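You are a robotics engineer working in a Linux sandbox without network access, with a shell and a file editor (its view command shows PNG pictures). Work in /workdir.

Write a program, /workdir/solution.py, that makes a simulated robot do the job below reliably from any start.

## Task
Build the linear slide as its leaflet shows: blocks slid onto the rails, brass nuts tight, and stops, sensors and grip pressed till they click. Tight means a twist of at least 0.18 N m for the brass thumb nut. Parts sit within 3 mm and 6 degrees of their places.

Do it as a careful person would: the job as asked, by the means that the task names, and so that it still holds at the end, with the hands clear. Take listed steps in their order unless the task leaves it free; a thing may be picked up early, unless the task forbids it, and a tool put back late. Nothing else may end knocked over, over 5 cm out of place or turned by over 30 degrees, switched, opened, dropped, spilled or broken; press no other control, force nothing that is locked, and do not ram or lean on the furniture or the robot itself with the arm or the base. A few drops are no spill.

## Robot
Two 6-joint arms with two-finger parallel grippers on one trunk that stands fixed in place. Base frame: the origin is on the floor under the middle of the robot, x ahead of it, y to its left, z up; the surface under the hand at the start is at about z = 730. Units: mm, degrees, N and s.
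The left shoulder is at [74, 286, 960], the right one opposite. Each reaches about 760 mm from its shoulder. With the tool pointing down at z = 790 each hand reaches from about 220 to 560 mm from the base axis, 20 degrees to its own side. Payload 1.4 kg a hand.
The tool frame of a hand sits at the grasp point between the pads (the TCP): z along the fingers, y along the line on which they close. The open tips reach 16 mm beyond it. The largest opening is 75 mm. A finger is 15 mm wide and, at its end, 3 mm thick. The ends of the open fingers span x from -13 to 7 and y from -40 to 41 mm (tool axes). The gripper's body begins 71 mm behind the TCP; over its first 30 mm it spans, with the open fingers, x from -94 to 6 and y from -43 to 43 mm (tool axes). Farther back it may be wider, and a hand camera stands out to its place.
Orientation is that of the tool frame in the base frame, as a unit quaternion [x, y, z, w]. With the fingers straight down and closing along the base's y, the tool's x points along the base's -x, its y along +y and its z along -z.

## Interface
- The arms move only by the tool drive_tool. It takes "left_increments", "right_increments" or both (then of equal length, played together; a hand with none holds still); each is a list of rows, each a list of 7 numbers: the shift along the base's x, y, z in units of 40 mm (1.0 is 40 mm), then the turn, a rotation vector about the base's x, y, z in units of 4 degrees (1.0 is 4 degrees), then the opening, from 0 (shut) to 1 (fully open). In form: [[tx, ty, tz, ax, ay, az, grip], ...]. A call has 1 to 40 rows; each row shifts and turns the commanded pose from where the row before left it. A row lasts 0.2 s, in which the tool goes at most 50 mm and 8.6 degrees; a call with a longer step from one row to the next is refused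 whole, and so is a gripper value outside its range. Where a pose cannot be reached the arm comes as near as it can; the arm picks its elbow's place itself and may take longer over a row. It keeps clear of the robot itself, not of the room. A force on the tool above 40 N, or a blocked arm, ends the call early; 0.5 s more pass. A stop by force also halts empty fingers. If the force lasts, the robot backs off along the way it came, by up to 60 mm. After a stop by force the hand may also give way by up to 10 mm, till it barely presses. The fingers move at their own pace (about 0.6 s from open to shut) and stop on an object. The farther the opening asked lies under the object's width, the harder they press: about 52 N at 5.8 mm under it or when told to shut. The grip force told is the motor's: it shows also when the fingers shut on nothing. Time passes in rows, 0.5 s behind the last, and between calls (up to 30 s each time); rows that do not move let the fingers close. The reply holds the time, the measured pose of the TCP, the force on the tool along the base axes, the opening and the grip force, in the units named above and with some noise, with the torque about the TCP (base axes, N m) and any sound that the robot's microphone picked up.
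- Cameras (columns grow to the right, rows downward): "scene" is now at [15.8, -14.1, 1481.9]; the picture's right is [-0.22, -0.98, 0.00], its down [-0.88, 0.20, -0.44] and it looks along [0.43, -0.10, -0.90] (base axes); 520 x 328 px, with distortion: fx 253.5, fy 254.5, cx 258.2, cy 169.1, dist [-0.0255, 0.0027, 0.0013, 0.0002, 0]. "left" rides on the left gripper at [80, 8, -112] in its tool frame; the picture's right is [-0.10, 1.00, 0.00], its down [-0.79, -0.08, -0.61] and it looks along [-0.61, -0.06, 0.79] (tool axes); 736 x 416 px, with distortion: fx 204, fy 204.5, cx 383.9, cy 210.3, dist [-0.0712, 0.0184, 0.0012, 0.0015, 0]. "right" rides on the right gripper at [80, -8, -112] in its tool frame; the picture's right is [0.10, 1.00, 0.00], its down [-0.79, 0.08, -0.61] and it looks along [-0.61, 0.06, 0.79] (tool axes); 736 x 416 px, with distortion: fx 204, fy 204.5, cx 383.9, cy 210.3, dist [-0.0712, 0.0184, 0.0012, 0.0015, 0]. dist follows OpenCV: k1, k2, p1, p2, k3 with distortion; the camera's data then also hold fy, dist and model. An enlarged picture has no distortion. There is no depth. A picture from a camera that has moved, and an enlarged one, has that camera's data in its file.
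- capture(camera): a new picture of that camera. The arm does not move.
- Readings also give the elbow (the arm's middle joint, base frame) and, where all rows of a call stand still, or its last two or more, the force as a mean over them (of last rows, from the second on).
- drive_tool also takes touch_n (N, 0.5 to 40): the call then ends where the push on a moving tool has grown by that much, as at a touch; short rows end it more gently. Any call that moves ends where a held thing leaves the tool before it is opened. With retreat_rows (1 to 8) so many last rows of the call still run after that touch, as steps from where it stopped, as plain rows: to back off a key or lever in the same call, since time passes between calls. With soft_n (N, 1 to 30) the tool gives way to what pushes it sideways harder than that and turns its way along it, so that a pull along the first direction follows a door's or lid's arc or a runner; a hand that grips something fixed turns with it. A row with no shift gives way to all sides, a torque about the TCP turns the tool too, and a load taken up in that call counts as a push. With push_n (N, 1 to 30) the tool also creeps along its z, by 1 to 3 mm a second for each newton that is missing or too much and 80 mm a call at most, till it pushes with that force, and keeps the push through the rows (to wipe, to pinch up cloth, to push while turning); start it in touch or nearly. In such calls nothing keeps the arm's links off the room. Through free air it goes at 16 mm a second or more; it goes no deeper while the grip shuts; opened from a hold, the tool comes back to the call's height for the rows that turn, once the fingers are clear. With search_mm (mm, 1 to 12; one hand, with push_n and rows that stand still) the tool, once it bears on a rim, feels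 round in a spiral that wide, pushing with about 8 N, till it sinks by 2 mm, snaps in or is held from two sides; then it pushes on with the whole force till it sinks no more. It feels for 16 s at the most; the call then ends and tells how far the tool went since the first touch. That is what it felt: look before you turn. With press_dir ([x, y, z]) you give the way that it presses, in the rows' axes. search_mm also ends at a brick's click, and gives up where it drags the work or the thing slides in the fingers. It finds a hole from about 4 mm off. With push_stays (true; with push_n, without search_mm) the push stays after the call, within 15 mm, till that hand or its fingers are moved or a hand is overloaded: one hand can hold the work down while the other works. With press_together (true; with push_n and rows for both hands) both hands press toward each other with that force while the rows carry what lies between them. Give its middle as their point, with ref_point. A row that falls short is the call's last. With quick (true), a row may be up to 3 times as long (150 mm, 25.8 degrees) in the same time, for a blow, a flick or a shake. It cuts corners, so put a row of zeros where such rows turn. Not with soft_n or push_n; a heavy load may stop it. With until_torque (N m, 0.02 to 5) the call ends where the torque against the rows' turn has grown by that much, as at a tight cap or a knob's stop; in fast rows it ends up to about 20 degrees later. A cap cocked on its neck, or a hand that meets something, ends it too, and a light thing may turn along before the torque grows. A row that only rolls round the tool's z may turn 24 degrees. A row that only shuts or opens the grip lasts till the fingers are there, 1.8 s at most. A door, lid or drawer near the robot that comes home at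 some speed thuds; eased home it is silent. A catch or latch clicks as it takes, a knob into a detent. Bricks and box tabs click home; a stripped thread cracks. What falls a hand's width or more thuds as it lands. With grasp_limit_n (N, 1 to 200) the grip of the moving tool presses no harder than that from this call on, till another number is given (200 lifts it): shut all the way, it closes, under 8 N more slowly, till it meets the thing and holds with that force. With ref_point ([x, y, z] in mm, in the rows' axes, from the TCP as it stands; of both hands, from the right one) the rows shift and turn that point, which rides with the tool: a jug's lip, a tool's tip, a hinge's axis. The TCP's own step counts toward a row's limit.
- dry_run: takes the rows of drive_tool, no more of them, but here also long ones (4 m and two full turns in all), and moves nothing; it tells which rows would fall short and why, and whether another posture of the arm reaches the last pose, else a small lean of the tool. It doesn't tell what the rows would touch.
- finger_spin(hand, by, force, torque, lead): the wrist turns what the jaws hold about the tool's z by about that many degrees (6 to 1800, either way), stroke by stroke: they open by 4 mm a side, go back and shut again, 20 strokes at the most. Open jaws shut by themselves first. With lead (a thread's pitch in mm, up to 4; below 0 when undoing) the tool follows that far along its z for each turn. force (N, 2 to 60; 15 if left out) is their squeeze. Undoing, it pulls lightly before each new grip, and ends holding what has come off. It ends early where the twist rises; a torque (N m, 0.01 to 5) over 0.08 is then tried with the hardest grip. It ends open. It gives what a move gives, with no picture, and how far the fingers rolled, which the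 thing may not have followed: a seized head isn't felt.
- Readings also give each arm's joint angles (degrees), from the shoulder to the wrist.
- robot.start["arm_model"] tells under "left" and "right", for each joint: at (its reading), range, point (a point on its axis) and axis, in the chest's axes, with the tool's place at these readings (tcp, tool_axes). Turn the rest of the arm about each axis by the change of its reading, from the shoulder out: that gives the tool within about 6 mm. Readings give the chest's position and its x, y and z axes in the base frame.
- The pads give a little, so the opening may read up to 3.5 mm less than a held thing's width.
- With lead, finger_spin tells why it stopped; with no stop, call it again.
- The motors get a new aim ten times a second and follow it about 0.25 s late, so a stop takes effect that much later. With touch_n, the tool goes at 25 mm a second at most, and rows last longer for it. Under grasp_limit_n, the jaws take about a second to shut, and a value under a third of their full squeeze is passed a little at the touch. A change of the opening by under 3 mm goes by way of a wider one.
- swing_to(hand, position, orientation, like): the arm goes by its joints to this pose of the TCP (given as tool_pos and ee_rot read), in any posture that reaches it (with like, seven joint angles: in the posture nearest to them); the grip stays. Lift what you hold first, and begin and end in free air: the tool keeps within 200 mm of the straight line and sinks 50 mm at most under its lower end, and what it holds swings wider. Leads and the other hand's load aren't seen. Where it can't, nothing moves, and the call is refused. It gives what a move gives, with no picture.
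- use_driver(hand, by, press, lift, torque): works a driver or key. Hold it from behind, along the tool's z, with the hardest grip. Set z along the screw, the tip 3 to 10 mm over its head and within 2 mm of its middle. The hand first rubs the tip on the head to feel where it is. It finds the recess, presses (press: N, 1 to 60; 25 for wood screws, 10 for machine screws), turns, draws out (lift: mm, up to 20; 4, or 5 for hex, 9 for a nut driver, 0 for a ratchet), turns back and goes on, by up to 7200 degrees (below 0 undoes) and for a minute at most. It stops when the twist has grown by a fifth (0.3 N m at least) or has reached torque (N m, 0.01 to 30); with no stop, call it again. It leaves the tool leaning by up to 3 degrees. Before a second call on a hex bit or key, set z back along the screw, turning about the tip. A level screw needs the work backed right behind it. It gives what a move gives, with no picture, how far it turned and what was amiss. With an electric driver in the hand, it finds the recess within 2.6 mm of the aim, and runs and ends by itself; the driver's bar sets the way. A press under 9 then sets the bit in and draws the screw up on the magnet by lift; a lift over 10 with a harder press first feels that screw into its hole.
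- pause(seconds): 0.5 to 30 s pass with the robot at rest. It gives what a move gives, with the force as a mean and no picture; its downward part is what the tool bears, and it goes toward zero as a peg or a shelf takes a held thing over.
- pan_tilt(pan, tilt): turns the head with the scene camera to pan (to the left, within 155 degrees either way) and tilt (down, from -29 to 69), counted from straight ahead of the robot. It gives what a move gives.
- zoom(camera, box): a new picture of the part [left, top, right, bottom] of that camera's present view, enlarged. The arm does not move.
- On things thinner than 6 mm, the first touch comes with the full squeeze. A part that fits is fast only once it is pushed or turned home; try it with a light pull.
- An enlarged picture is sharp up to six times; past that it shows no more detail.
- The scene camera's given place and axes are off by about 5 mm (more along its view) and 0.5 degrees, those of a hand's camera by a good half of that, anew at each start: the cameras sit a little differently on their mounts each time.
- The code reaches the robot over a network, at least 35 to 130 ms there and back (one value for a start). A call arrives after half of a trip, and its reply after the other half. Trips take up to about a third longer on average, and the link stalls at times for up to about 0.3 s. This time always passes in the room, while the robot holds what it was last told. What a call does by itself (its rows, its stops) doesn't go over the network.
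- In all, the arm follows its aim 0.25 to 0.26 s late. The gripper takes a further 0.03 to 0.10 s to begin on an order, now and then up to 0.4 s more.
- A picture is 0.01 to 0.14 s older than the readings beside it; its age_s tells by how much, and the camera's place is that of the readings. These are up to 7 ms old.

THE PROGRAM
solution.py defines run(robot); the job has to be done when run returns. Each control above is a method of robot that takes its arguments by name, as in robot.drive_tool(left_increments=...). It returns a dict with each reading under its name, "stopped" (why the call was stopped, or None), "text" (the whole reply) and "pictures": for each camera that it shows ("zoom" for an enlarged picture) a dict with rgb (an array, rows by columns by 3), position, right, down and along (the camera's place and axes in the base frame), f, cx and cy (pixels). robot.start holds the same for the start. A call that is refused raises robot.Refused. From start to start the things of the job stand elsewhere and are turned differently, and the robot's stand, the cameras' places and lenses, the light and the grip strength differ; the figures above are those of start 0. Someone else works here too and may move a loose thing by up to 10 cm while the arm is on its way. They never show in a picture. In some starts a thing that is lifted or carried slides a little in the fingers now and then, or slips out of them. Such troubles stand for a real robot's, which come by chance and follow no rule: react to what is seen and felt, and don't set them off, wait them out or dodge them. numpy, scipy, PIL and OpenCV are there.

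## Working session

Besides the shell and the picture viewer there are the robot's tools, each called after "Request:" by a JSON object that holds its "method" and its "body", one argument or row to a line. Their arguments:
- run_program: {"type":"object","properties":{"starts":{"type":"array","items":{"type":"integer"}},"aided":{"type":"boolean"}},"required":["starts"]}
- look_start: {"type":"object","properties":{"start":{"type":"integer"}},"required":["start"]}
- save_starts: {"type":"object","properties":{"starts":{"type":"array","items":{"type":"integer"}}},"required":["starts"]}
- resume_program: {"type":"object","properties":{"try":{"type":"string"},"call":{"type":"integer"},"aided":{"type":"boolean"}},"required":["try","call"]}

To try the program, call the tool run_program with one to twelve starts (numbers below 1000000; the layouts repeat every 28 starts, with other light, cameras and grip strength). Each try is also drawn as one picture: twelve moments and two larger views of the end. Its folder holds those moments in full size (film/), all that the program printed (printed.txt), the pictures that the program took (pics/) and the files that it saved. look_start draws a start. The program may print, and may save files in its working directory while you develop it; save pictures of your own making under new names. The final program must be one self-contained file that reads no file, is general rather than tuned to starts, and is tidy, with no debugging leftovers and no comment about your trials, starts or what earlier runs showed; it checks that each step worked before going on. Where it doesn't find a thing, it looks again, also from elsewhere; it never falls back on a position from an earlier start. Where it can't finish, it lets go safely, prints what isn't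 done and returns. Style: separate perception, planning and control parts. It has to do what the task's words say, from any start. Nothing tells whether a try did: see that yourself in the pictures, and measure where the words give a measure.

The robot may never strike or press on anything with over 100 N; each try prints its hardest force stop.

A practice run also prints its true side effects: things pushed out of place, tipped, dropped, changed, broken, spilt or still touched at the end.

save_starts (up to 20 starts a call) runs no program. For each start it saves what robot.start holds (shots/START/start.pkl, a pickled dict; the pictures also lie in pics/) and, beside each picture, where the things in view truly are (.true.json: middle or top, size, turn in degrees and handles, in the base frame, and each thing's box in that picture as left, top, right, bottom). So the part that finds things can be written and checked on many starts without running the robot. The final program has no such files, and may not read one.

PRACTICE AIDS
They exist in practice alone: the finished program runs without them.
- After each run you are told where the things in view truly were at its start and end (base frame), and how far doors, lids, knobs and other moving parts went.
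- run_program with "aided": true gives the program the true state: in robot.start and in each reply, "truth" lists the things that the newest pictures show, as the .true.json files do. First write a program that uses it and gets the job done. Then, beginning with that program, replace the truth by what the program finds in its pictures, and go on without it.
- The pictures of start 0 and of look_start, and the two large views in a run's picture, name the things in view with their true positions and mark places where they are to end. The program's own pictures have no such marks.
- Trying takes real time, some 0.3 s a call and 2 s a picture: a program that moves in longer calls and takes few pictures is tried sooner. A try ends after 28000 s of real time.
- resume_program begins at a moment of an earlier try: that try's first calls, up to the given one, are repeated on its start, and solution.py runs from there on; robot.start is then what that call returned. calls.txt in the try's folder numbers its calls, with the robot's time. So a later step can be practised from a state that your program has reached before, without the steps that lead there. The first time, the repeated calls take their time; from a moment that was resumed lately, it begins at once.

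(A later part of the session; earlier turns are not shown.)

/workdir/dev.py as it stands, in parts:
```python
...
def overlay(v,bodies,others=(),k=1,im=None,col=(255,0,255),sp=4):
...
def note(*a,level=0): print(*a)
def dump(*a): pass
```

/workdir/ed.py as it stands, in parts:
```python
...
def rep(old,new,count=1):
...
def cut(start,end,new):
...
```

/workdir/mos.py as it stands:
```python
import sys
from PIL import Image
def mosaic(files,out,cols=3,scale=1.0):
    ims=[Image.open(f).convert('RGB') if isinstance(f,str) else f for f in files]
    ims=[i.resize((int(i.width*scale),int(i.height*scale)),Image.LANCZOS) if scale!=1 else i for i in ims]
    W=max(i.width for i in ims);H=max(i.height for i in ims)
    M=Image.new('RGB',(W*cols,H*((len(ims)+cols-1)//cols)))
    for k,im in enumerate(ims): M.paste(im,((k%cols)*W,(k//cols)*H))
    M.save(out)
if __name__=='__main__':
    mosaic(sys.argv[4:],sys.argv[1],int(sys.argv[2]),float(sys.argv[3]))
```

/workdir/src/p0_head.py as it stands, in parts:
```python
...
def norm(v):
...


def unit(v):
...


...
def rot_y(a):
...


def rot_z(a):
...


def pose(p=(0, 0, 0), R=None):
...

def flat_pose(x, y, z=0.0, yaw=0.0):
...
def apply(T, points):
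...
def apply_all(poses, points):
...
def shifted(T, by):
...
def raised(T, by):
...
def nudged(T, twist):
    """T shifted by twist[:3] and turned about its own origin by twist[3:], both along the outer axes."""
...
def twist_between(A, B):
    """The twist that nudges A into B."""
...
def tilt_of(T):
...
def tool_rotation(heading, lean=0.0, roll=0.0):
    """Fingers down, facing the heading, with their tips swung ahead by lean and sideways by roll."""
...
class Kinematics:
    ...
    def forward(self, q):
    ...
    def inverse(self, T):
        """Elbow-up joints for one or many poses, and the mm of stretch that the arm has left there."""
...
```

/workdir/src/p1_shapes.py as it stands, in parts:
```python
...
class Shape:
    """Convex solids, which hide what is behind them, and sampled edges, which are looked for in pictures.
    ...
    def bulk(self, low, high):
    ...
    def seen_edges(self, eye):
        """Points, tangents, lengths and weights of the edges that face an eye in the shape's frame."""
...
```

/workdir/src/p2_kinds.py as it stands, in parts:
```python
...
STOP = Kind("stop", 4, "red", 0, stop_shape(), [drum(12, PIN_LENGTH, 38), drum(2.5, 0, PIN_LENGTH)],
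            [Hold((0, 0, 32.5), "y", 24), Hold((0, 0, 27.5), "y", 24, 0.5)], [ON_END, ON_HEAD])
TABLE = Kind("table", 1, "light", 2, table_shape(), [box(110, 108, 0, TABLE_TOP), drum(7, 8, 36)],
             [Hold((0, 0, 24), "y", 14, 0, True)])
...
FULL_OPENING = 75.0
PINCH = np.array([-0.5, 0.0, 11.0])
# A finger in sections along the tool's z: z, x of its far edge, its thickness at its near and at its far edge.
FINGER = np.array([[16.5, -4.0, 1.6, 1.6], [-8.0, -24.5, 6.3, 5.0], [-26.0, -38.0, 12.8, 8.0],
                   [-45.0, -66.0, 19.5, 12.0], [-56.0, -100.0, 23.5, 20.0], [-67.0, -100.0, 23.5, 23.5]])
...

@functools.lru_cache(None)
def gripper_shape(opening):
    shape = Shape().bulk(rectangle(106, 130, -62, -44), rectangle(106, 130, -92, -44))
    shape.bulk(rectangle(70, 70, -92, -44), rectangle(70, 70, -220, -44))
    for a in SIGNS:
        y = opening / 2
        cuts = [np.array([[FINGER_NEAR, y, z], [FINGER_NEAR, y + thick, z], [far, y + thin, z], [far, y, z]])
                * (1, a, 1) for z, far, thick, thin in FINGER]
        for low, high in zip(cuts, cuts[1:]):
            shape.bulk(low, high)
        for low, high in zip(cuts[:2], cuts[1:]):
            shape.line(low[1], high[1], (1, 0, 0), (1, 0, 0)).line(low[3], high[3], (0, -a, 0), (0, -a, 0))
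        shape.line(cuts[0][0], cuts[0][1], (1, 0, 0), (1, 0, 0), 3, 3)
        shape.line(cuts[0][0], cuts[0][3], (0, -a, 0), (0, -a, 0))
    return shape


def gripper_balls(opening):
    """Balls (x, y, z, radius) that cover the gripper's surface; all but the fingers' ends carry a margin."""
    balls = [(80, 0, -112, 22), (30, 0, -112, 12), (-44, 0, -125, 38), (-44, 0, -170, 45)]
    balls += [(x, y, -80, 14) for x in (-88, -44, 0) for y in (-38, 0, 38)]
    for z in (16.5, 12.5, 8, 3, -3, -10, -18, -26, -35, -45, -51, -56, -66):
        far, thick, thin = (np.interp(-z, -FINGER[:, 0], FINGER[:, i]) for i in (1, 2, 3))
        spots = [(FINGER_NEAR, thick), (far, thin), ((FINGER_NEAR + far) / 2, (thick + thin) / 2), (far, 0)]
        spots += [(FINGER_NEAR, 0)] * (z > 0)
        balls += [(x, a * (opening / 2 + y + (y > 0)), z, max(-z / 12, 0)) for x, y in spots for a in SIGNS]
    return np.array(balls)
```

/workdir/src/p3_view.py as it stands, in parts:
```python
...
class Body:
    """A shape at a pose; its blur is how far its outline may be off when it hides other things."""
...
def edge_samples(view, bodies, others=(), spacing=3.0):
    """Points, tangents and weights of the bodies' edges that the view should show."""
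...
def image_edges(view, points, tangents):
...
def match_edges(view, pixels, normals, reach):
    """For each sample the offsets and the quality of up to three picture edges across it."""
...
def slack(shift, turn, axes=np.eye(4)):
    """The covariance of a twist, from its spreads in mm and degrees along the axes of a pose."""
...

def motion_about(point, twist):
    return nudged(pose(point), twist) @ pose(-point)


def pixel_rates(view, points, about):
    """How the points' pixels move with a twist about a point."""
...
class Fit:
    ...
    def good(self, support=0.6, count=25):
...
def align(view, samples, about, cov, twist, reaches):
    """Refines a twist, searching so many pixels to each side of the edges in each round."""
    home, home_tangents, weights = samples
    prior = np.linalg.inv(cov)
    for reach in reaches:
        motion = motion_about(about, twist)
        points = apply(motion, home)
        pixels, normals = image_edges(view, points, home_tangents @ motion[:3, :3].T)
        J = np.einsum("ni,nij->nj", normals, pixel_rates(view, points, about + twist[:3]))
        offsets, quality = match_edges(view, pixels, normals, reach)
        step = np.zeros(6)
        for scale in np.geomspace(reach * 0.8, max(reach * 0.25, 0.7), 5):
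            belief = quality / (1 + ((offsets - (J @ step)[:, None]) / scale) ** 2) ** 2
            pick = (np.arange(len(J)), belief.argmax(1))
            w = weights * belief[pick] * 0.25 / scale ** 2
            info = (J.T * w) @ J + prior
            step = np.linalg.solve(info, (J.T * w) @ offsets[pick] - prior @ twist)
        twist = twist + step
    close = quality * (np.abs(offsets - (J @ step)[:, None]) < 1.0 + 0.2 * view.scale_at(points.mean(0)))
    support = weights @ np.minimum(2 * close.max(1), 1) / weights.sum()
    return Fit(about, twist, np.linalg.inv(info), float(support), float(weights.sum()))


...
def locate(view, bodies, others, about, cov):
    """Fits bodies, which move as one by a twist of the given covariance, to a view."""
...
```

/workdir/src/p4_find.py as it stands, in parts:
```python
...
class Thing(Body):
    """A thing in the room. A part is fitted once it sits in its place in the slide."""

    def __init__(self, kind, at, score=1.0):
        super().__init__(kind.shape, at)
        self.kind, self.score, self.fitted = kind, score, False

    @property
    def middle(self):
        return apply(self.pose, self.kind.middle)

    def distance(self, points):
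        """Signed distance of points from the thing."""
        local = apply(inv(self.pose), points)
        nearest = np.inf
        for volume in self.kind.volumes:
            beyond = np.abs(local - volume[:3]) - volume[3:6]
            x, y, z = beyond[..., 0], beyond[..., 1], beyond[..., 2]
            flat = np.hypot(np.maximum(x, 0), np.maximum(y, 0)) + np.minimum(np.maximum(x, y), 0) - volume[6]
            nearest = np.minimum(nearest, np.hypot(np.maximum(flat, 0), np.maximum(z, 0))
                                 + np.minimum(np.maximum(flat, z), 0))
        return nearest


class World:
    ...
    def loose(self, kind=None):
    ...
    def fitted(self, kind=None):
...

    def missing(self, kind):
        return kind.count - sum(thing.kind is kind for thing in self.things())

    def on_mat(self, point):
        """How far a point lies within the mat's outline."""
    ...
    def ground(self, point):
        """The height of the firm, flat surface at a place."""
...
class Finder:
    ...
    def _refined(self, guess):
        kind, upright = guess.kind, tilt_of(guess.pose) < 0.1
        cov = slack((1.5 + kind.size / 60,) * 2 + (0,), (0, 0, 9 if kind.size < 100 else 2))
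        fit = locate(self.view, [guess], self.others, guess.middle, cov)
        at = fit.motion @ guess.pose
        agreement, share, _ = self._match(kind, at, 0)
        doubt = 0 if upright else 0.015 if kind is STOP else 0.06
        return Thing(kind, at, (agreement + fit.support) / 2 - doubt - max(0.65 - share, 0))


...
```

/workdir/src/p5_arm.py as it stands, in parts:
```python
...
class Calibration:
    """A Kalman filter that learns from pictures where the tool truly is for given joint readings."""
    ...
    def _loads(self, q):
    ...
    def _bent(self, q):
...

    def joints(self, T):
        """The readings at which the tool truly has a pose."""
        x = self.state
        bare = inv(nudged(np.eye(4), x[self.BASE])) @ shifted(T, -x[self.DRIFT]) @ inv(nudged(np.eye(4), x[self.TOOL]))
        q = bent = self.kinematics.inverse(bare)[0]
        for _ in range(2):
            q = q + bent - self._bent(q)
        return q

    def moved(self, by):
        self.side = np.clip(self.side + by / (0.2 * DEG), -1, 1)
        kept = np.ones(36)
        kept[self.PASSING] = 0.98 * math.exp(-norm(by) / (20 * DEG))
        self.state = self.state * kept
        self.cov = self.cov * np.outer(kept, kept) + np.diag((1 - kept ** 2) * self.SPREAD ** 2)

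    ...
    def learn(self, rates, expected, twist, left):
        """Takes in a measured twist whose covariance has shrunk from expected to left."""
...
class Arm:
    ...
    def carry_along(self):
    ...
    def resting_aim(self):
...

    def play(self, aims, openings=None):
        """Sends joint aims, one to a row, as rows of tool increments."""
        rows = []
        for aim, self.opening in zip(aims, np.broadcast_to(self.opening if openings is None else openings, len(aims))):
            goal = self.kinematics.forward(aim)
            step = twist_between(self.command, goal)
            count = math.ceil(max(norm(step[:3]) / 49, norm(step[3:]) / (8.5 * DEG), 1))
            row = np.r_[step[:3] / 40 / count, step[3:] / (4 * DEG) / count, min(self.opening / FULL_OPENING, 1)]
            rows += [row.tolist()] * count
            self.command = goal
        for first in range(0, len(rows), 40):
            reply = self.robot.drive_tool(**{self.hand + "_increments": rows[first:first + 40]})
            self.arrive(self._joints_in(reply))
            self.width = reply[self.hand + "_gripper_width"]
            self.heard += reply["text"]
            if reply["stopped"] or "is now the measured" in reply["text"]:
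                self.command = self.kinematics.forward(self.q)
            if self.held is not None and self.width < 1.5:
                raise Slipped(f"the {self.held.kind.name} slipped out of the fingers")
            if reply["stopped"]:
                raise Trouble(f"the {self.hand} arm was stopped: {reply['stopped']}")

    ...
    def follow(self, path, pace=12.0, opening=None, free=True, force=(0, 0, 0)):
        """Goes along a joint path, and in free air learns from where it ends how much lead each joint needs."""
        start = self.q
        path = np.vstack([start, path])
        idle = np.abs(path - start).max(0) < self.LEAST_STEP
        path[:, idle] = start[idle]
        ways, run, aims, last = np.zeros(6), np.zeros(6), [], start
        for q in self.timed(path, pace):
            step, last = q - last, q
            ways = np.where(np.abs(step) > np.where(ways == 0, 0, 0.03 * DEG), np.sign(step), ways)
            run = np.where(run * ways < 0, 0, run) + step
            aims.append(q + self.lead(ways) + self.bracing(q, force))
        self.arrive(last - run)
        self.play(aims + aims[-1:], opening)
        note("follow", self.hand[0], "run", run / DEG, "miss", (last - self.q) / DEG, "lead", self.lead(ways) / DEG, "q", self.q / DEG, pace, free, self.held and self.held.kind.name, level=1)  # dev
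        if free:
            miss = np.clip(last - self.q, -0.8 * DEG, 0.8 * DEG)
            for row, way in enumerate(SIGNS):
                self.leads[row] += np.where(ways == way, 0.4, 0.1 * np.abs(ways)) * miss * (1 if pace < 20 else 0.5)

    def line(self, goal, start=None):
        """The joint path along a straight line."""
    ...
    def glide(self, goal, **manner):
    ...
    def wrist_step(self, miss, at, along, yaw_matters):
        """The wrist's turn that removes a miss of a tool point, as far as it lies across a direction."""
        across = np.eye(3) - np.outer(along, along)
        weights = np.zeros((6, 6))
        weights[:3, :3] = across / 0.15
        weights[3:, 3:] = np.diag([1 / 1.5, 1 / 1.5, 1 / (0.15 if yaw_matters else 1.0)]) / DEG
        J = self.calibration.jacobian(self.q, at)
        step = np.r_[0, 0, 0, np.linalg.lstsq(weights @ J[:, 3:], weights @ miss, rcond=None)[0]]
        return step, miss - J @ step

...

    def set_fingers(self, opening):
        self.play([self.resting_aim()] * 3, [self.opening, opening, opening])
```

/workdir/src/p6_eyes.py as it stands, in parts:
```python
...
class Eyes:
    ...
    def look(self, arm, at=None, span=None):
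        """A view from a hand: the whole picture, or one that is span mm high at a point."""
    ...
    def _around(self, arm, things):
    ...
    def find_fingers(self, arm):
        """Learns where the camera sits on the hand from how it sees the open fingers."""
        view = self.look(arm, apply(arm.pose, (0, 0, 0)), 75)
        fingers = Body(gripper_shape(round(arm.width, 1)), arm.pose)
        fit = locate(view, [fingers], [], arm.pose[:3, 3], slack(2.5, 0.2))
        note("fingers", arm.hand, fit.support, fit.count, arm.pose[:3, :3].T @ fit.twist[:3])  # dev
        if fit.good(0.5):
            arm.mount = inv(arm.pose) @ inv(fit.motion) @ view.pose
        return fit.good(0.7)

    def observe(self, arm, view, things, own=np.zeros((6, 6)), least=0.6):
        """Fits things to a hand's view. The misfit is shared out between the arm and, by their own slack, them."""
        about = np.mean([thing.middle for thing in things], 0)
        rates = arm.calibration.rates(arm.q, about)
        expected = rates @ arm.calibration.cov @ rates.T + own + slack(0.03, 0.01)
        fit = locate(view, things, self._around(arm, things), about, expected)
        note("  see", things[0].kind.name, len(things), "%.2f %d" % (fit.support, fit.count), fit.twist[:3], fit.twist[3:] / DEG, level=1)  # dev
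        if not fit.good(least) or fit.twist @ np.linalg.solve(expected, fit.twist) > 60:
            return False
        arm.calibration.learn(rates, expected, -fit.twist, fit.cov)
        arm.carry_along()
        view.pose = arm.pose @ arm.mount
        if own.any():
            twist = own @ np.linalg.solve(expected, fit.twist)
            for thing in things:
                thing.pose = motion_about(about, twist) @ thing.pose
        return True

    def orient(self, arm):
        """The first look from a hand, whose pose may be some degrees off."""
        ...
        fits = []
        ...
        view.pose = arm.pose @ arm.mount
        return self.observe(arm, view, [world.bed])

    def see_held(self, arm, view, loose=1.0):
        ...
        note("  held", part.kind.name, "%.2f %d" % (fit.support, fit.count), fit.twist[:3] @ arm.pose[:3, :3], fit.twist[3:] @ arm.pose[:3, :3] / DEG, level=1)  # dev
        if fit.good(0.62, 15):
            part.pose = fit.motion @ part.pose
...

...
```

View /workdir/tmp/m.png

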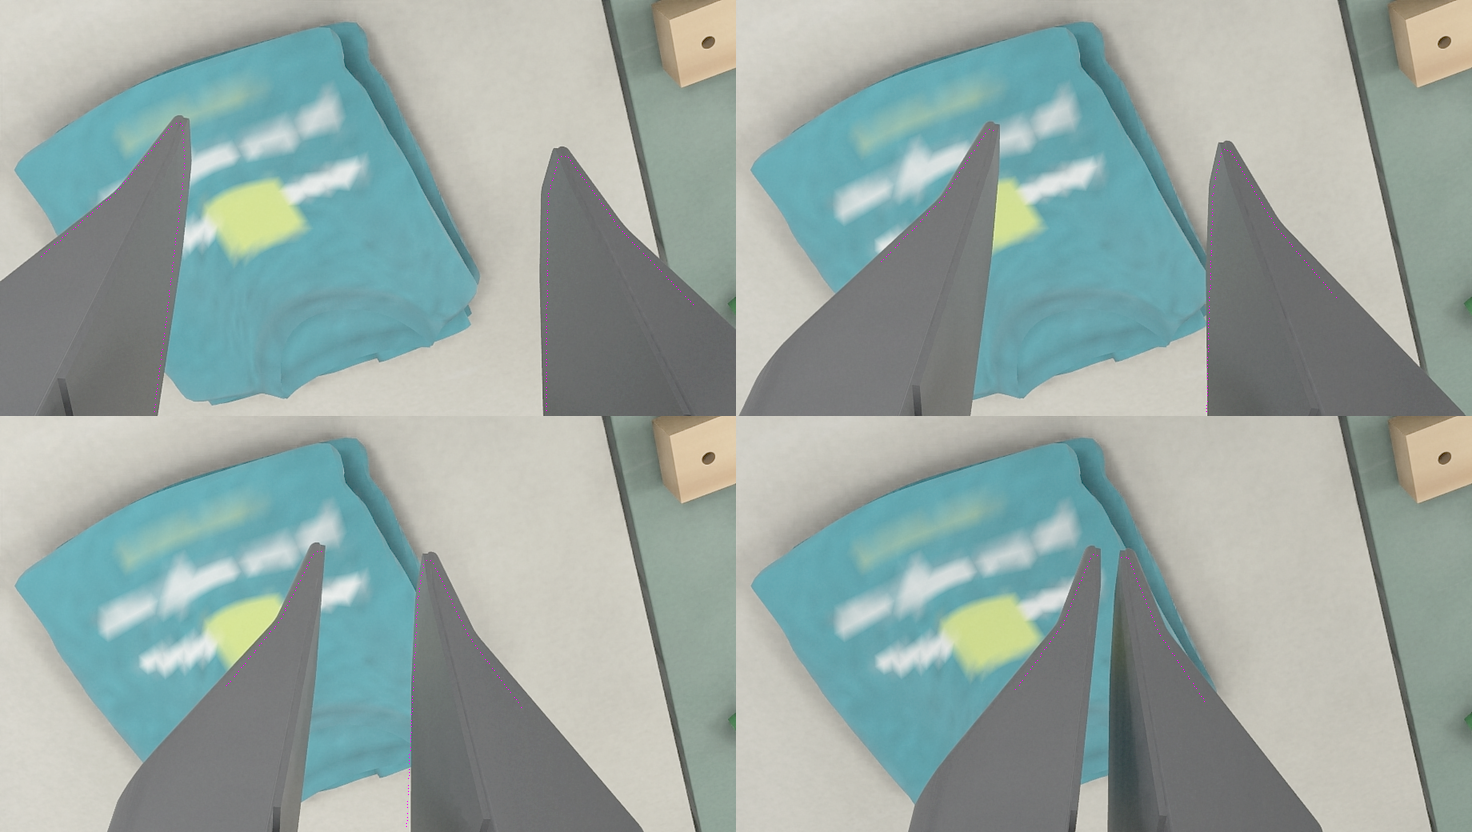

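```bash
cd /workdir; export OMP_NUM_THREADS=1; rm -f tmp/m*.png; cat > fitdims.py <<'EOF'
from dev import *
from scipy.spatial import cKDTree
def fit_dims(groups,make,p0,sig,rounds=(4,3,2.5,2,2),verbose=True):
    """groups: list of dict(views=[(view,arg,others)],at=pose,about,cov); make(p,arg)->shape"""
    p=np.array(p0,float);sig=np.array(sig,float)
    for g in groups: g.setdefault('tw',np.zeros(6))
    for reach in rounds:
        H=np.diag(1/sig**2);b=(np.array(p0)-p)/sig**2;keep=[];cache={}
        def sh(k,arg):
            if (k,arg) not in cache: cache[k,arg]=make(p+(0.02*np.eye(len(p))[k] if k>=0 else 0),arg)
            return cache[k,arg]
        sup=[]
        for g in groups:
            A=[];B=[];r=[];W=[]
            at=motion_about(g['about'],g['tw'])@g['at']
            for v,arg,others in g['views']:
                P,T,w=edge_samples(v,[Body(sh(-1,arg),at)],others)
                if len(P)<8: continue
                px,n=image_edges(v,P,T);o,q=match_edges(v,px,n,reach)
                bel=q/(1+(o/(reach*.5))**2)**2;k=(np.arange(len(P)),bel.argmax(1))
                R=np.einsum('ni,nij->nj',n,pixel_rates(v,P,g['about']+g['tw'][:3]))
                eye=apply(inv(at),v.pose[:3,3]);L=apply(inv(at),P);LT=T@at[:3,:3];cols=[]
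                for j in range(len(p)):
                    e=sh(j,arg).seen_edges(eye);d,i=cKDTree(e[:,:6]).query(np.c_[L,LT]);D=e[i,:3]-L;D-=LT*np.sum(D*LT,1)[:,None]
                    D[np.linalg.norm(D,axis=1)>.05]=0
                    cols.append(np.sum(R[:,:3]*(D@at[:3,:3].T),1)/.02)
                A.append(R);B.append(np.array(cols).T);r.append(o[k]);W.append(w*bel[k]*.25)
                sup.append(w@((np.abs(o[k])<1.2)*(q[k]>.3))/w.sum())
            if not A: continue
            A,B,r,W=np.vstack(A),np.vstack(B),np.concatenate(r),np.concatenate(W)
            pr=np.linalg.inv(g['cov']);AA=np.linalg.inv((A.T*W)@A+pr);AB=(A.T*W)@B;ar=(A.T*W)@r-pr@g['tw']
            H+=(B.T*W)@B-AB.T@AA@AB;b+=(B.T*W)@r-AB.T@AA@ar;keep.append((g,AA,AB,ar))
        d=np.linalg.solve(H,b);p+=d
        for g,AA,AB,ar in keep: g['tw']=g['tw']+AA@(ar-AB@d)
    if verbose: print('support %.2f'%np.mean(sup),len(sup))
    return p,np.sqrt(np.diag(np.linalg.inv(H)))
EOF
cat > c3.py <<'EOF'
from fitdims import *
from mos import mosaic
def make(p,o):
    f0,t0,f1,z2,f2,t2,f3,t3,gap=p
    F=[[16.5,f0,t0,t0],[8,f1,t0+(t2-t0)*8.5/(16.5-z2),2],[z2,f2,t2,5],[-26,f3,t3,8]]
    s=Shape()
    for a in SIGNS:
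        y=o/2+gap
        c=[np.array([[5.5,y,z],[5.5,y+t,z],[f,y+h,z],[f,y,z]])*(1,a,1) for z,f,t,h in F]
        for l,h in zip(c,c[1:]): s.bulk(l,h);s.line(l[1],h[1],(1,0,0),(1,0,0)).line(l[3],h[3],(0,-a,0),(0,-a,0))
        s.line(c[0][0],c[0][1],(1,0,0),(1,0,0),3,3);s.line(c[0][0],c[0][3],(0,-a,0),(0,-a,0))
    return s
G=[]
def add(vs):
    v,o=vs[0];f=locate(v,[Body(gripper_shape(o),np.eye(4))],[],np.zeros(3),slack(3,.3))
    if f.support>.5: G.append(dict(views=[(v,round(o),[]) for v,o in vs],at=np.eye(4),about=np.zeros(3),cov=slack(3,.3),tw=f.twist))
for s in range(4):
    V=pickle.load(open(f'runs/012_start{s}/own.pkl','rb'))
    for k in(0,4): add([(v,w) for h,w,v in V[k:k+3]])
for v in pickle.load(open('tmp/own.pkl','rb'))[8:]: add([(v,75)])
p,sd=fit_dims(G,make,[-4,1.6,-11,-8,-24.5,6.3,-38,12.8,0],[3,1,3,3,3,1,3,2,1],(6,5,4,3,3,2,2))
print(p,sd,len(G));T=np.array([g['tw'] for g in G]);T[:,3:]/=DEG;print(T.mean(0),T.std(0))
ims=[]
for g in G[:4]:
    v,o,_=g['views'][len(ims)%2];ims.append(Image.fromarray(overlay(v,[Body(make(p,o),motion_about(np.zeros(3),g['tw']))],im=(255*(v.rgb/255.)**.55).astype(np.uint8))))
mosaic(ims,'tmp/m.png',2)
EOF
python3 c3.py
```

```text
support 0.90 40
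[ -5.37   2.65 -14.   -10.77 -27.1    7.5  -34.63  13.81   0.11] [0.15 0.03 0.11 0.13 0.14 0.04 0.19 0.06 0.02] 24
[-0.64  0.17 -1.17  0.06 -0.08  0.  ] [1.76 0.86 2.84 0.2  0.14 0.23]
```

```bash
cd /workdir; export OMP_NUM_THREADS=1; cat > e1.py <<'EOF'
from ed import *
cut('FINGER = np.array(','\n\n@functools','''FINGER = np.array([[16.0, -5.7, 2.7, 2.7], [7.5, -14.3, 4.2, 3.2], [-11.3, -27.4, 7.6, 5.5], [-26.5, -35.5, 13.9, 8.0],
                   [-45.0, -66.0, 20.0, 12.0], [-56.0, -100.0, 23.5, 20.0], [-67.0, -100.0, 23.5, 23.5]])
FINGER_NEAR = 5.2
''')
rep('PINCH = np.array([-0.5, 0.0, 11.0])','PINCH, TIP = np.array([-1.0, 0.0, 11.0]), np.array([0.0, 0.0, 16.0])')
rep('zip(cuts[:2], cuts[1:])','zip(cuts[:3], cuts[1:])')
cut('def gripper_balls(opening):',None,'''@functools.lru_cache(None)
def gripper_balls(opening):
    """Balls (x, y, z, radius) that cover the gripper's surface; all but the fingers' ends carry a margin."""
    balls = [(80, 0, -112, 22), (30, 0, -112, 12), (-44, 0, -125, 38), (-44, 0, -170, 45)]
    balls += [(x, y, -80, 14) for x in (-88, -44, 0) for y in (-38, 0, 38)]
    for z in (16, 12, 7.5, 2, -4, -11, -18, -26, -35, -45, -51, -56, -66):
        far, thick, thin = (np.interp(-z, -FINGER[:, 0], FINGER[:, i]) for i in (1, 2, 3))
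        spots = [*np.linspace((FINGER_NEAR, thick), (far, thin), 3 if z > 0 else 4), (far, 0), (FINGER_NEAR, 0)]
        balls += [(x, a * (opening / 2 + y), z, max(-z / 10 - 2, 0)) for x, y in spots for a in SIGNS]
    return np.array(balls)


def guard_balls(opening):
    """Balls about the gripper that the robot's own controller keeps off its trunk."""
    corners = [(x, a * (opening / 2 + y), z, 15) for x, y, z in ((3, 23.5, -55), (-90, 24.5, -59), (0, 4.5, 16))
               for a in SIGNS]
    return np.array([(80, 0, -112, 35), (-44, 0, -100, 45), (-44, 0, -166, 45), *corners])
''')
rep('''        fit = locate(view, [fingers], [], arm.pose[:3, 3], slack(2.5, 0.2))''','''        fit = locate(view, [fingers], [], arm.pose[:3, 3], slack((1.5, 1.5, 3.5), 0.2, view.pose))''')
rep('''    def distance(self, points):
        """Signed''','''    @property
    def top(self):
        return apply(self.pose, self.shape.corners)[:, 2].max()

    def gaps(self, tools, balls):
        """For each pose of a tool the least distance of its balls from the thing."""
        return (self.distance(apply_all(tools, balls[:, :3])) - balls[:, 3]).min(1)

    def distance(self, points):
        """Signed''')
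rep('[ON_END, ON_HEAD])\nTABLE','[ON_END, ON_HEAD, rot_y(66 * DEG)])\nTABLE')
rep('def play(self, aims, openings=None):','def play(self, aims, openings=None, **options):')
rep('rows[first:first + 40]})','rows[first:first + 40]}, **options)')
rep('''    def set_fingers(self, opening):
        self.play([self.resting_aim()] * 3, [self.opening, opening, opening])''','''    def set_fingers(self, opening, **options):
        self.play([self.resting_aim()] * 3, [self.opening, opening, opening], **options)

    def settle(self, goal, across=0.8, height=1.5):
        """Brings the pinch to a goal, first with the whole arm and then with the wrist, which moves more finely."""
        for _ in range(5):
            miss = twist_between(self.pose @ pose(PINCH), goal @ pose(PINCH))
            if abs(miss[2]) > height or norm(miss[:2]) > 6 or norm(miss[3:]) > 4 * DEG:
                self.glide(goal)
            elif norm(miss[:2]) > across or abs(miss[5]) > 1.5 * DEG:
                self.follow([self.q + self.wrist_step(miss, PINCH, UP, True)])
            else:
                break
        note(" settle", twist_between(self.pose @ pose(PINCH), goal @ pose(PINCH))[:3], _)  # dev''')
rep('''        step = np.r_[0, 0, 0, np.linalg.lstsq(weights @ J[:, 3:], weights @ miss, rcond=None)[0]]
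        return step, miss - J @ step''','''        return np.r_[0, 0, 0, np.linalg.lstsq(weights @ J[:, 3:], weights @ miss, rcond=None)[0]]''')
rep('np.where(ways == way, 0.4, 0.1 * np.abs(ways))','np.where(ways == way, 0.25, 0.08 * np.abs(ways))')
cut('    def observe(self','    def orient','''    def observe(self, arm, view, things, own=FIXED, doubt=FIXED, least=0.6):
        """Fits things to a hand's view. The misfit is shared out between the arm, their own slack and a doubt."""
        about = np.mean([thing.middle for thing in things], 0)
        rates = arm.calibration.rates(arm.q, about)
        depth = np.r_[about - view.pose[:3, 3], 0, 0, 0] * 0.15 / max(thing.kind.size for thing in things)
        expected = rates @ arm.calibration.cov @ rates.T + own + doubt + np.outer(depth, depth)
        fit = locate(view, things, self._around(arm, things), about, expected)
        note("  see", things[0].kind.name, len(things), "%.2f %d" % (fit.support, fit.count), fit.twist[:3], fit.twist[3:] / DEG, "chi %.0f" % (fit.twist @ np.linalg.solve(expected, fit.twist)))  # dev
        dump("see", view, [Thing(t.kind, fit.motion @ t.pose) for t in things], self._around(arm, things)[1:], arm.pose, arm.width)  # dev
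        if not fit.good(least) or fit.twist @ np.linalg.solve(expected, fit.twist) > 80:
            return False
        arm.calibration.learn(rates, expected, -fit.twist, fit.cov)
        arm.carry_along()
        view.pose = arm.pose @ arm.mount
        if own is not FIXED:
            twist = own @ np.linalg.solve(expected, fit.twist)
            for thing in things:
                thing.pose = motion_about(about, twist) @ thing.pose
        return True

    def spot(self, arm, part):
        """Takes a close look at a loose part; False if it is not where it was thought to be."""
        view = self.look(arm, part.middle, 70 + part.kind.size / 2)
        upright = abs(part.pose[2, 2]) > 0.99
        turn = (0.1, 0.1, 4 * bool(part.kind.folds)) if upright else (3, 3, 8)
        return self.observe(arm, view, [part], slack((3, 3, 0.15 if upright else 1), turn), least=0.66)

    def see_slide(self, arm, view):
        """Takes bearings from the bed and what is fixed on it, and then sees where the carriage stands."""
        world = self.world
        carriage = world.carriage()
        fixed = [world.bed] + [part for part in world.fitted() if part not in carriage]
        seen = self.observe(arm, view, fixed, doubt=slack(0.1, 0.03), least=0.55)
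        if world.fitted(TABLE):
            return self.observe(arm, view, carriage, slack((4, 0.1, 0.05), 0.02, world.bed.pose), least=0.55) or seen
        return seen

    def measure(self, arm, view, part, cov):
        """The pose of a part in a view whose own pose is known, or None."""
        fit = locate(view, [part], self._around(arm, [part]), part.middle, cov)
        note("  measure", part.kind.name, "%.2f %d" % (fit.support, fit.count), fit.twist[:3], fit.twist[3:] / DEG)  # dev
        dump("measure", view, [Thing(part.kind, fit.motion @ part.pose)], self._around(arm, [part])[1:], arm.pose, arm.width)  # dev
        return fit.motion @ part.pose if fit.good(0.6, 15) else None

''')
rep('return self.observe(arm, view, [world.bed])','return self.observe(arm, view, things, doubt=slack(2, 0.3), least=0.5)')
rep('''        if fit.good(0.62, 15):''','''        dump("held", view, [Thing(part.kind, fit.motion @ part.pose)], self._around(arm, [part])[1:], arm.pose, arm.width)  # dev
        if fit.good(0.62, 15):''')
rep('''def motion_about(point, twist):''','''FIXED = slack(0.03, 0.01)


def motion_about(point, twist):''')
rep('''    def missing(self, kind):''','''    def carriage(self):
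        return [part for part in self.fitted() if part.kind in (BLOCK, TABLE, NUT, GRIP)]

    def missing(self, kind):''')
rep('doubt = 0 if upright else 0.015 if kind is STOP else 0.06','doubt = 0 if upright else {STOP: 0.0, GRIP: 0.2}.get(kind, 0.06)')
EOF
python3 e1.py
cat > src/p7_plan.py <<'EOF'


# ---------------------------------------------------------------------------------------------------
# Planning
# ---------------------------------------------------------------------------------------------------

LEANS = np.arange(-180, 180, 5) * DEG
HEADINGS = np.arange(-180, 180, 15) * DEG
REGRASP_COST = 5.0


def lack(value, liked, least):
    """0 for a value that is at least as large as liked, rising to 1 at the least one allowed, and endless below."""
    return np.where(value < least, np.inf, np.clip((liked - value) / (liked - least), 0, 1) ** 2)


@functools.lru_cache(None)
def grasps_of(kind):
    """A kind's holds from all their sides, and for each the tool's poses in the part's frame at all leans."""
    sides = [(hold, heading * DEG) for hold in kind.holds
             for heading in (range(0, 180, 15) if hold.round_about else
                             range(90 * (hold.axis == "x"), 360 if kind.folds else 180, 180))]
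    tools = [[pose(hold.centre, tool_rotation(heading, lean)) @ pose(-PINCH) for lean in LEANS]
             for hold, heading in sides]
    return [hold for hold, _ in sides], np.array(tools)


def alike(kind, at):
    """The poses in which a part looks as it does in the given one."""
    if kind.folds:
        spins = np.arange(kind.folds) * 2 * math.pi / kind.folds
    elif abs(at[2, 2]) > 0.97:
        spins = HEADINGS
    else:
        spins = math.atan2(at[2, 1], at[2, 0]) + np.array([0, math.pi])
    return np.array([at @ pose(R=rot_z(spin)) for spin in spins])


class Station:
    """A pose at which a part is taken or left, with the cost of each grasp there by arm, side and lean."""

    def __init__(self, planner, kind, at, role, part=None):
        self.role, self.poses = role, alike(kind, at)
        holds, self.grasps = grasps_of(kind)
        things = [*planner.world.things(part), Thing(kind, at)]
        things[-1].fitted = True
        costs = np.full((len(planner.arms), len(holds), len(self.poses), len(LEANS)), np.inf)
        for side, hold in enumerate(holds):
            tools = self.poses[:, None] @ self.grasps[side]
            usable = (tools[..., 2, 2] < -0.42) & (np.abs(tools[..., 2, 1]) < 0.26)
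            opening = hold.width + (4 if role == "site" else 8)
            for a, arm in enumerate(planner.arms):
                costs[a, side][usable] = planner.cost(arm, tools[usable], opening, things) + hold.cost / 2
        self.choice, self.taking = costs.argmin(2), costs.min(2)
        self.tips = np.arange(-4, 5) if role == "ground" and kind.size < 65 else np.zeros(1, int)
        tipped = np.array([np.roll(self.taking, -tip, -1) + 0.15 * tip ** 2 for tip in self.tips])
        self.tip, self.leaving = self.tips[tipped.argmin(0)], tipped.min(0)

    def left_at(self, index):
        """The pose in which a grasp leaves the part; on the ground it may be tipped a little."""
        a, side, lean = index
        level = (lean + self.tip[index]) % len(LEANS)
        return self.poses[self.choice[a, side, level]] @ self.grasps[side, level] @ inv(self.grasps[side, lean])


class Leg:
    """One carry of a part: to its site, to a hole of the holder, or to the ground."""

    def __init__(self, planner, part, start, end, onward):
        costs = start.taking + end.leaving + onward
        index = np.unravel_index(costs.argmin(), costs.shape)
        self.part, self.arm, self.cost, self.role = part, planner.arms[index[0]], costs[index], end.role
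        self.hold, self.grasp = grasps_of(part.kind)[0][index[1]], start.grasps[index[1:]]
        self.start, self.end = start.poses[start.choice[index]], end.left_at(index)


class Planner:
    def __init__(self, world, arms):
        self.world, self.arms = world, arms

    def effort(self, arm, tools):
        """How awkward poses are for an arm."""
        offsets, cost = arm.calibration.state[Calibration.OFFSET], 0
        for rise in (40, 0):
            q, spare = arm.kinematics.inverse(arm.calibration.unplaced(raised(tools, rise)))
            room = arm.kinematics.room(q - offsets) / DEG
            cost = np.maximum(cost, 4 * lack(spare, 35, 3) + 4 * lack(room, 20, 4))
        lever = tools[:, :2, :3] @ (PINCH - (-44, 0, -166))
        return cost + np.sum(lever ** 2, -1) / 90 ** 2 + (q[:, 4] / 1.3) ** 2 + (q[:, 5] / 3) ** 2

    def cost(self, arm, tools, opening, things):
        """How awkward and how cramped poses of a gripper are; endless where they cannot be had."""
        cost, balls, robot = self.effort(arm, tools), gripper_balls(round(opening)), self.world.robot
        cost += 2 * lack((apply_all(tools, balls[:, :3])[..., 2] - balls[:, 3]).min(1) - MAT_Z, 4, 1)
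        for thing in (robot, *things):
            near = np.flatnonzero(np.isfinite(cost))
            near = near[thing.gaps(tools[near], COARSE_BALLS) < opening / 2]
            if len(near):
                firm = thing.fitted or thing.kind in (BED, HOLDER)
                cost[near] += 3 * lack(thing.gaps(tools[near], balls), *((4, 0.3) if firm else (12, 1.5)))
            if thing is robot and len(near):
                read = np.array([arm.kinematics.forward(q) for q in arm.calibration.rough_joints(tools[near])])
                cost[near] += 4 * lack(robot.gaps(read, guard_balls(opening)), 16, 2)
        return cost

    def opening(self, tool, width, part):
        """The opening that leaves most room both to a part of this width and to what is around it."""
        def room(gap):
            balls = gripper_balls(round(width + 2 * gap))
            return gap / 50 + min(gap, *(thing.gaps(tool[None], balls)[0] for thing in things))

        low = apply(tool, TIP)[2] - 1
        things = [self.world.robot] + [thing for thing in self.world.things(part)
                                       if thing.top > low and thing.kind is not BED]
        gaps = (4, 5) if self.world.robot.gaps(tool[None], guard_balls(width))[0] < 30 else (2, 3, 4, 6, 9)
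        return min(width + 2 * max(gaps, key=room), FULL_OPENING)

    def free_spots(self, kind):
        """Places on the mat with room around them, spread out, and those that both arms reach well first."""
        world, spots = self.world, []
        grid = np.array([(x, y, MAT_Z + 8) for x in range(260, 600, 20) for y in range(-400, 401, 20)], float)
        room = np.min([thing.distance(grid) for thing in world.things()] + [[world.on_mat(p) + 15 for p in grid]], 0)
        room -= min(kind.size / 2, 70)
        far = np.hypot(grid[:, 0] - 300, grid[:, 1] * 0.7) / 8 - np.minimum(room, 50)
        for i in np.argsort(far):
            if room[i] > 15 and all(norm(grid[i] - spot) > 110 for spot in spots):
                spots.append(grid[i])
        return spots[:5]

    def stopovers(self, kind):
        """Stations at which a part can be left in order to take it anew."""
        world, stations = self.world, []
        rests = kind.rests[:3]
        if kind is STOP:
            rests = rests[1:]
            for x in HOLDER_HOLES if world.holder is not None else ():
                at = world.holder.pose @ pose((x, 0, HOLDER_TOP - PIN_LENGTH))
                if all(part.distance(apply(at, kind.middle)) > 20 for part in world.loose()):
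                    stations.append(Station(self, kind, at, "holder"))
        if kind is not STOP and all(tilt_of(part.pose) < 0.5 for part in world.loose(kind)):
            rests = rests[:1]
        outline = np.c_[kind.shape.edges[::15, :3], np.zeros(len(kind.shape.edges[::15]))]
        for spot, rest in itertools.product(self.free_spots(kind), rests):
            period = 360 if abs(rest[2, 2]) < 0.9 else 360 // kind.folds if kind.folds else 1
            for yaw in range(0, period, 30):
                at = flat_pose(spot[0], spot[1], MAT_Z, yaw * DEG) @ rest
                if all(thing.gaps(at[None], outline)[0] > 10 for thing in world.things()):
                    stations.append(Station(self, kind, at, "ground"))
        return stations

    def next_leg(self, parts, site):
        """The first carry of the cheapest way to bring one of the parts to a pose, or None."""
        kind = parts[0].kind
        starts = [(part, Station(self, kind, part.pose, "start", part)) for part in parts]
        ends = {Station(self, kind, site, "site", parts[0] if len(parts) == 1 else None): 0.0}

        def cheapest():
            return min((Leg(self, part, start, end, onward) for part, start in starts for end, onward in ends.items()),
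                       key=lambda leg: leg.cost)

        if cheapest().cost > REGRASP_COST + 2:
            stopovers = self.stopovers(kind)
            for _ in range(3):
                onward = np.min([end.leaving + cost for end, cost in ends.items()], 0)
                ends.update({station: (station.taking + onward).min() + REGRASP_COST for station in stopovers})
        leg = cheapest()
        return leg if np.isfinite(leg.cost) else None

    def best_pose(self, tools, opening, things, extra=0.0):
        """The cheapest arm and pose, or None. An extra cost may be given for each arm and pose."""
        costs = np.array([self.cost(arm, tools, opening, things) for arm in self.arms]) + extra
        a, i = np.unravel_index(costs.argmin(), costs.shape)
        return (self.arms[a], tools[i]) if np.isfinite(costs[a, i]) else None

    def pusher(self, part, shift, opening, depths):
        """An arm and a pose with the fingertips behind a part, so deep below its top, from which to push it."""
        way, body = unit(shift), Thing(part.kind, part.pose)
        body.fitted = True
        rear = part.middle + UP * part.kind.volumes[0][5]
        while body.distance(rear - 2 * UP) < 0:
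            rear = rear - way / 2
        choices = np.array(list(itertools.product(HEADINGS, LEANS[29:47:2], (6, 9, 13, 18, 24), depths)))
        along = math.atan2(way[1], way[0])
        tools = np.array([pose(rear - way * back - UP * depth, tool_rotation(along + heading, lean)) @ pose(-TIP)
                          for heading, lean, back, depth in choices])
        askew = np.abs(np.sin(choices[:, 0])) * opening / 8 + np.abs(np.sin(2 * choices[:, 0])) / 2
        others = self.world.things(part)
        ends = np.array([self.cost(arm, shifted(tools, shift), opening, others) for arm in self.arms])
        return self.best_pose(tools, opening, [*others, body], ends + askew + (choices[:, 2] - 3 * choices[:, 3]) / 8)

    def toucher(self, point, opening=0.0, at=TIP, headings=HEADINGS, without=None):
        """An arm and a pose that bring a point of the tool to a point."""
        tools = np.array([pose(point, tool_rotation(heading, lean)) @ pose(-at)
                          for heading in headings for lean in LEANS[30:48]])
        return self.best_pose(tools, opening, self.world.things(without))

    def strokes(self, nut):
        """An arm, a lean, and the widest range of headings through which it can turn a nut."""
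        headings, best = np.arange(-210, 211, 10) * DEG, (0, None)
        centre = apply(nut.pose, NUT.holds[0].centre)
        for arm, lean in itertools.product(self.arms, LEANS[37:46]):
            tools = np.array([pose(centre, tool_rotation(heading, lean)) @ pose(-PINCH) for heading in headings])
            cost = self.cost(arm, tools, NUT.holds[0].width + 8, self.world.things(nut))
            for limit in (2, 3.5, 6):
                for usable, run in itertools.groupby(range(len(cost)), lambda i: cost[i] < limit):
                    run = list(run)
                    worth = usable * (min(len(run), 19) - 1) / (2 + cost[run].max())
                    if worth > best[0]:
                        best = (worth, (arm, lean, headings[run[-1]], headings[run[0]]))
        return best[1]

    def route(self, arm, goal, opening):
        """A joint path that goes up, over everything and down to a goal."""
        world, calibration = self.world, arm.calibration
        opening = max(opening, arm.width)
        balls = gripper_balls(round(opening))
        if arm.held is not None:
            load = apply(arm.in_hand, np.vstack([arm.held.shape.edges[::12, :3], arm.held.shape.corners[::2]]))
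            balls = np.vstack([balls, np.c_[load, np.zeros(len(load))]])

        def lifted(T, height):
            return raised(T, max(MAT_Z + height - (apply(T, balls[:, :3])[:, 2] - balls[:, 3]).min(), 0))

        best = (np.inf, None)
        for height, bow in itertools.product((30, 45, 60, 80, 100, 130, 180), (0, 70, -60, 140)):
            cost = height / 40 + abs(bow) / 40
            if cost >= best[0]:
                continue
            first, last = (calibration.joints(lifted(T, height)) for T in (arm.pose, goal))
            shares = np.linspace(0, 1, int(np.abs((last - first) / (1, 1, 1, 2, 2, 3)).max() / (2 * DEG)) + 3)
            tools = [calibration.pose(first + share * (last - first)) for share in shares]
            inward = [unit((arm.kinematics.base - T[:3, 3]) * (1, 1, 0)) * bow for T in tools]
            tools = np.array([lifted(shifted(T, by * math.sin(share * math.pi)), height)
                              for T, by, share in zip(tools, inward, shares)])
            joints = calibration.rough_joints(tools)
            gaps = [thing.gaps(tools, balls).min() for thing in (world.robot, *world.things(arm.held))]
            gaps.append(world.robot.gaps(np.array([arm.kinematics.forward(q) for q in joints]),
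                                         guard_balls(opening)).min() + 8)
            gaps.append(3 * arm.kinematics.room(joints).min() / DEG + 9)
            cost += np.sum(np.clip(18 - np.array(gaps), 0, None) ** 2) / 30
            if cost < best[0]:
                best = (cost, tools)
        tools = best[1]
        note("route", "%.1f" % best[0], "z %.0f" % tools[:, 2, 3].max(), level=int(best[0] < 6))  # dev
        return arm.line(tools[0]) + [calibration.joints(T) for T in tools[1:]] + arm.line(goal, tools[-1])
EOF
cat > e2.py <<'EOF'
from ed import *
cut('    def joints(self, T):','    def moved(self, by)','''    def unplaced(self, T):
        """Poses as the bare kinematics have them, without the errors at their two ends."""
        x = self.state
        return inv(nudged(np.eye(4), x[self.BASE])) @ shifted(T, -x[self.DRIFT]) @ inv(nudged(np.eye(4), x[self.TOOL]))

    def rough_joints(self, T):
        q = self.kinematics.inverse(self.unplaced(T))[0] - self.state[self.OFFSET]
        q[..., 1:4] -= self.state[self.SAG] * self._loads(q.reshape(-1, 6).mean(0))
        return q

    def joints(self, T):
        """The readings at which the tool truly has a pose."""
        q = self.rough_joints(T)
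        return q + self.kinematics.inverse(self.unplaced(T))[0] - self._bent(q)

''')
rep('''def guard_balls(opening):''','''COARSE_BALLS = np.array([(-10, 0, -5, 38), (-25, 0, -55, 55), (-75, 0, -65, 55), (60, 0, -112, 60), (-44, 0, -150, 85)])


def guard_balls(opening):''')
EOF
python3 e2.py; python3 -c "
from dev import *
print([(k.name,round(k.size)) for k in PART_KINDS])"
```

```text
[('table', 154), ('rail', 207), ('scale bar', 146), ('block', 69), ('stop', 60), ('yellow sensor', 41), ('nut', 29), ('blue sensor', 41), ('grip', 37)]
```

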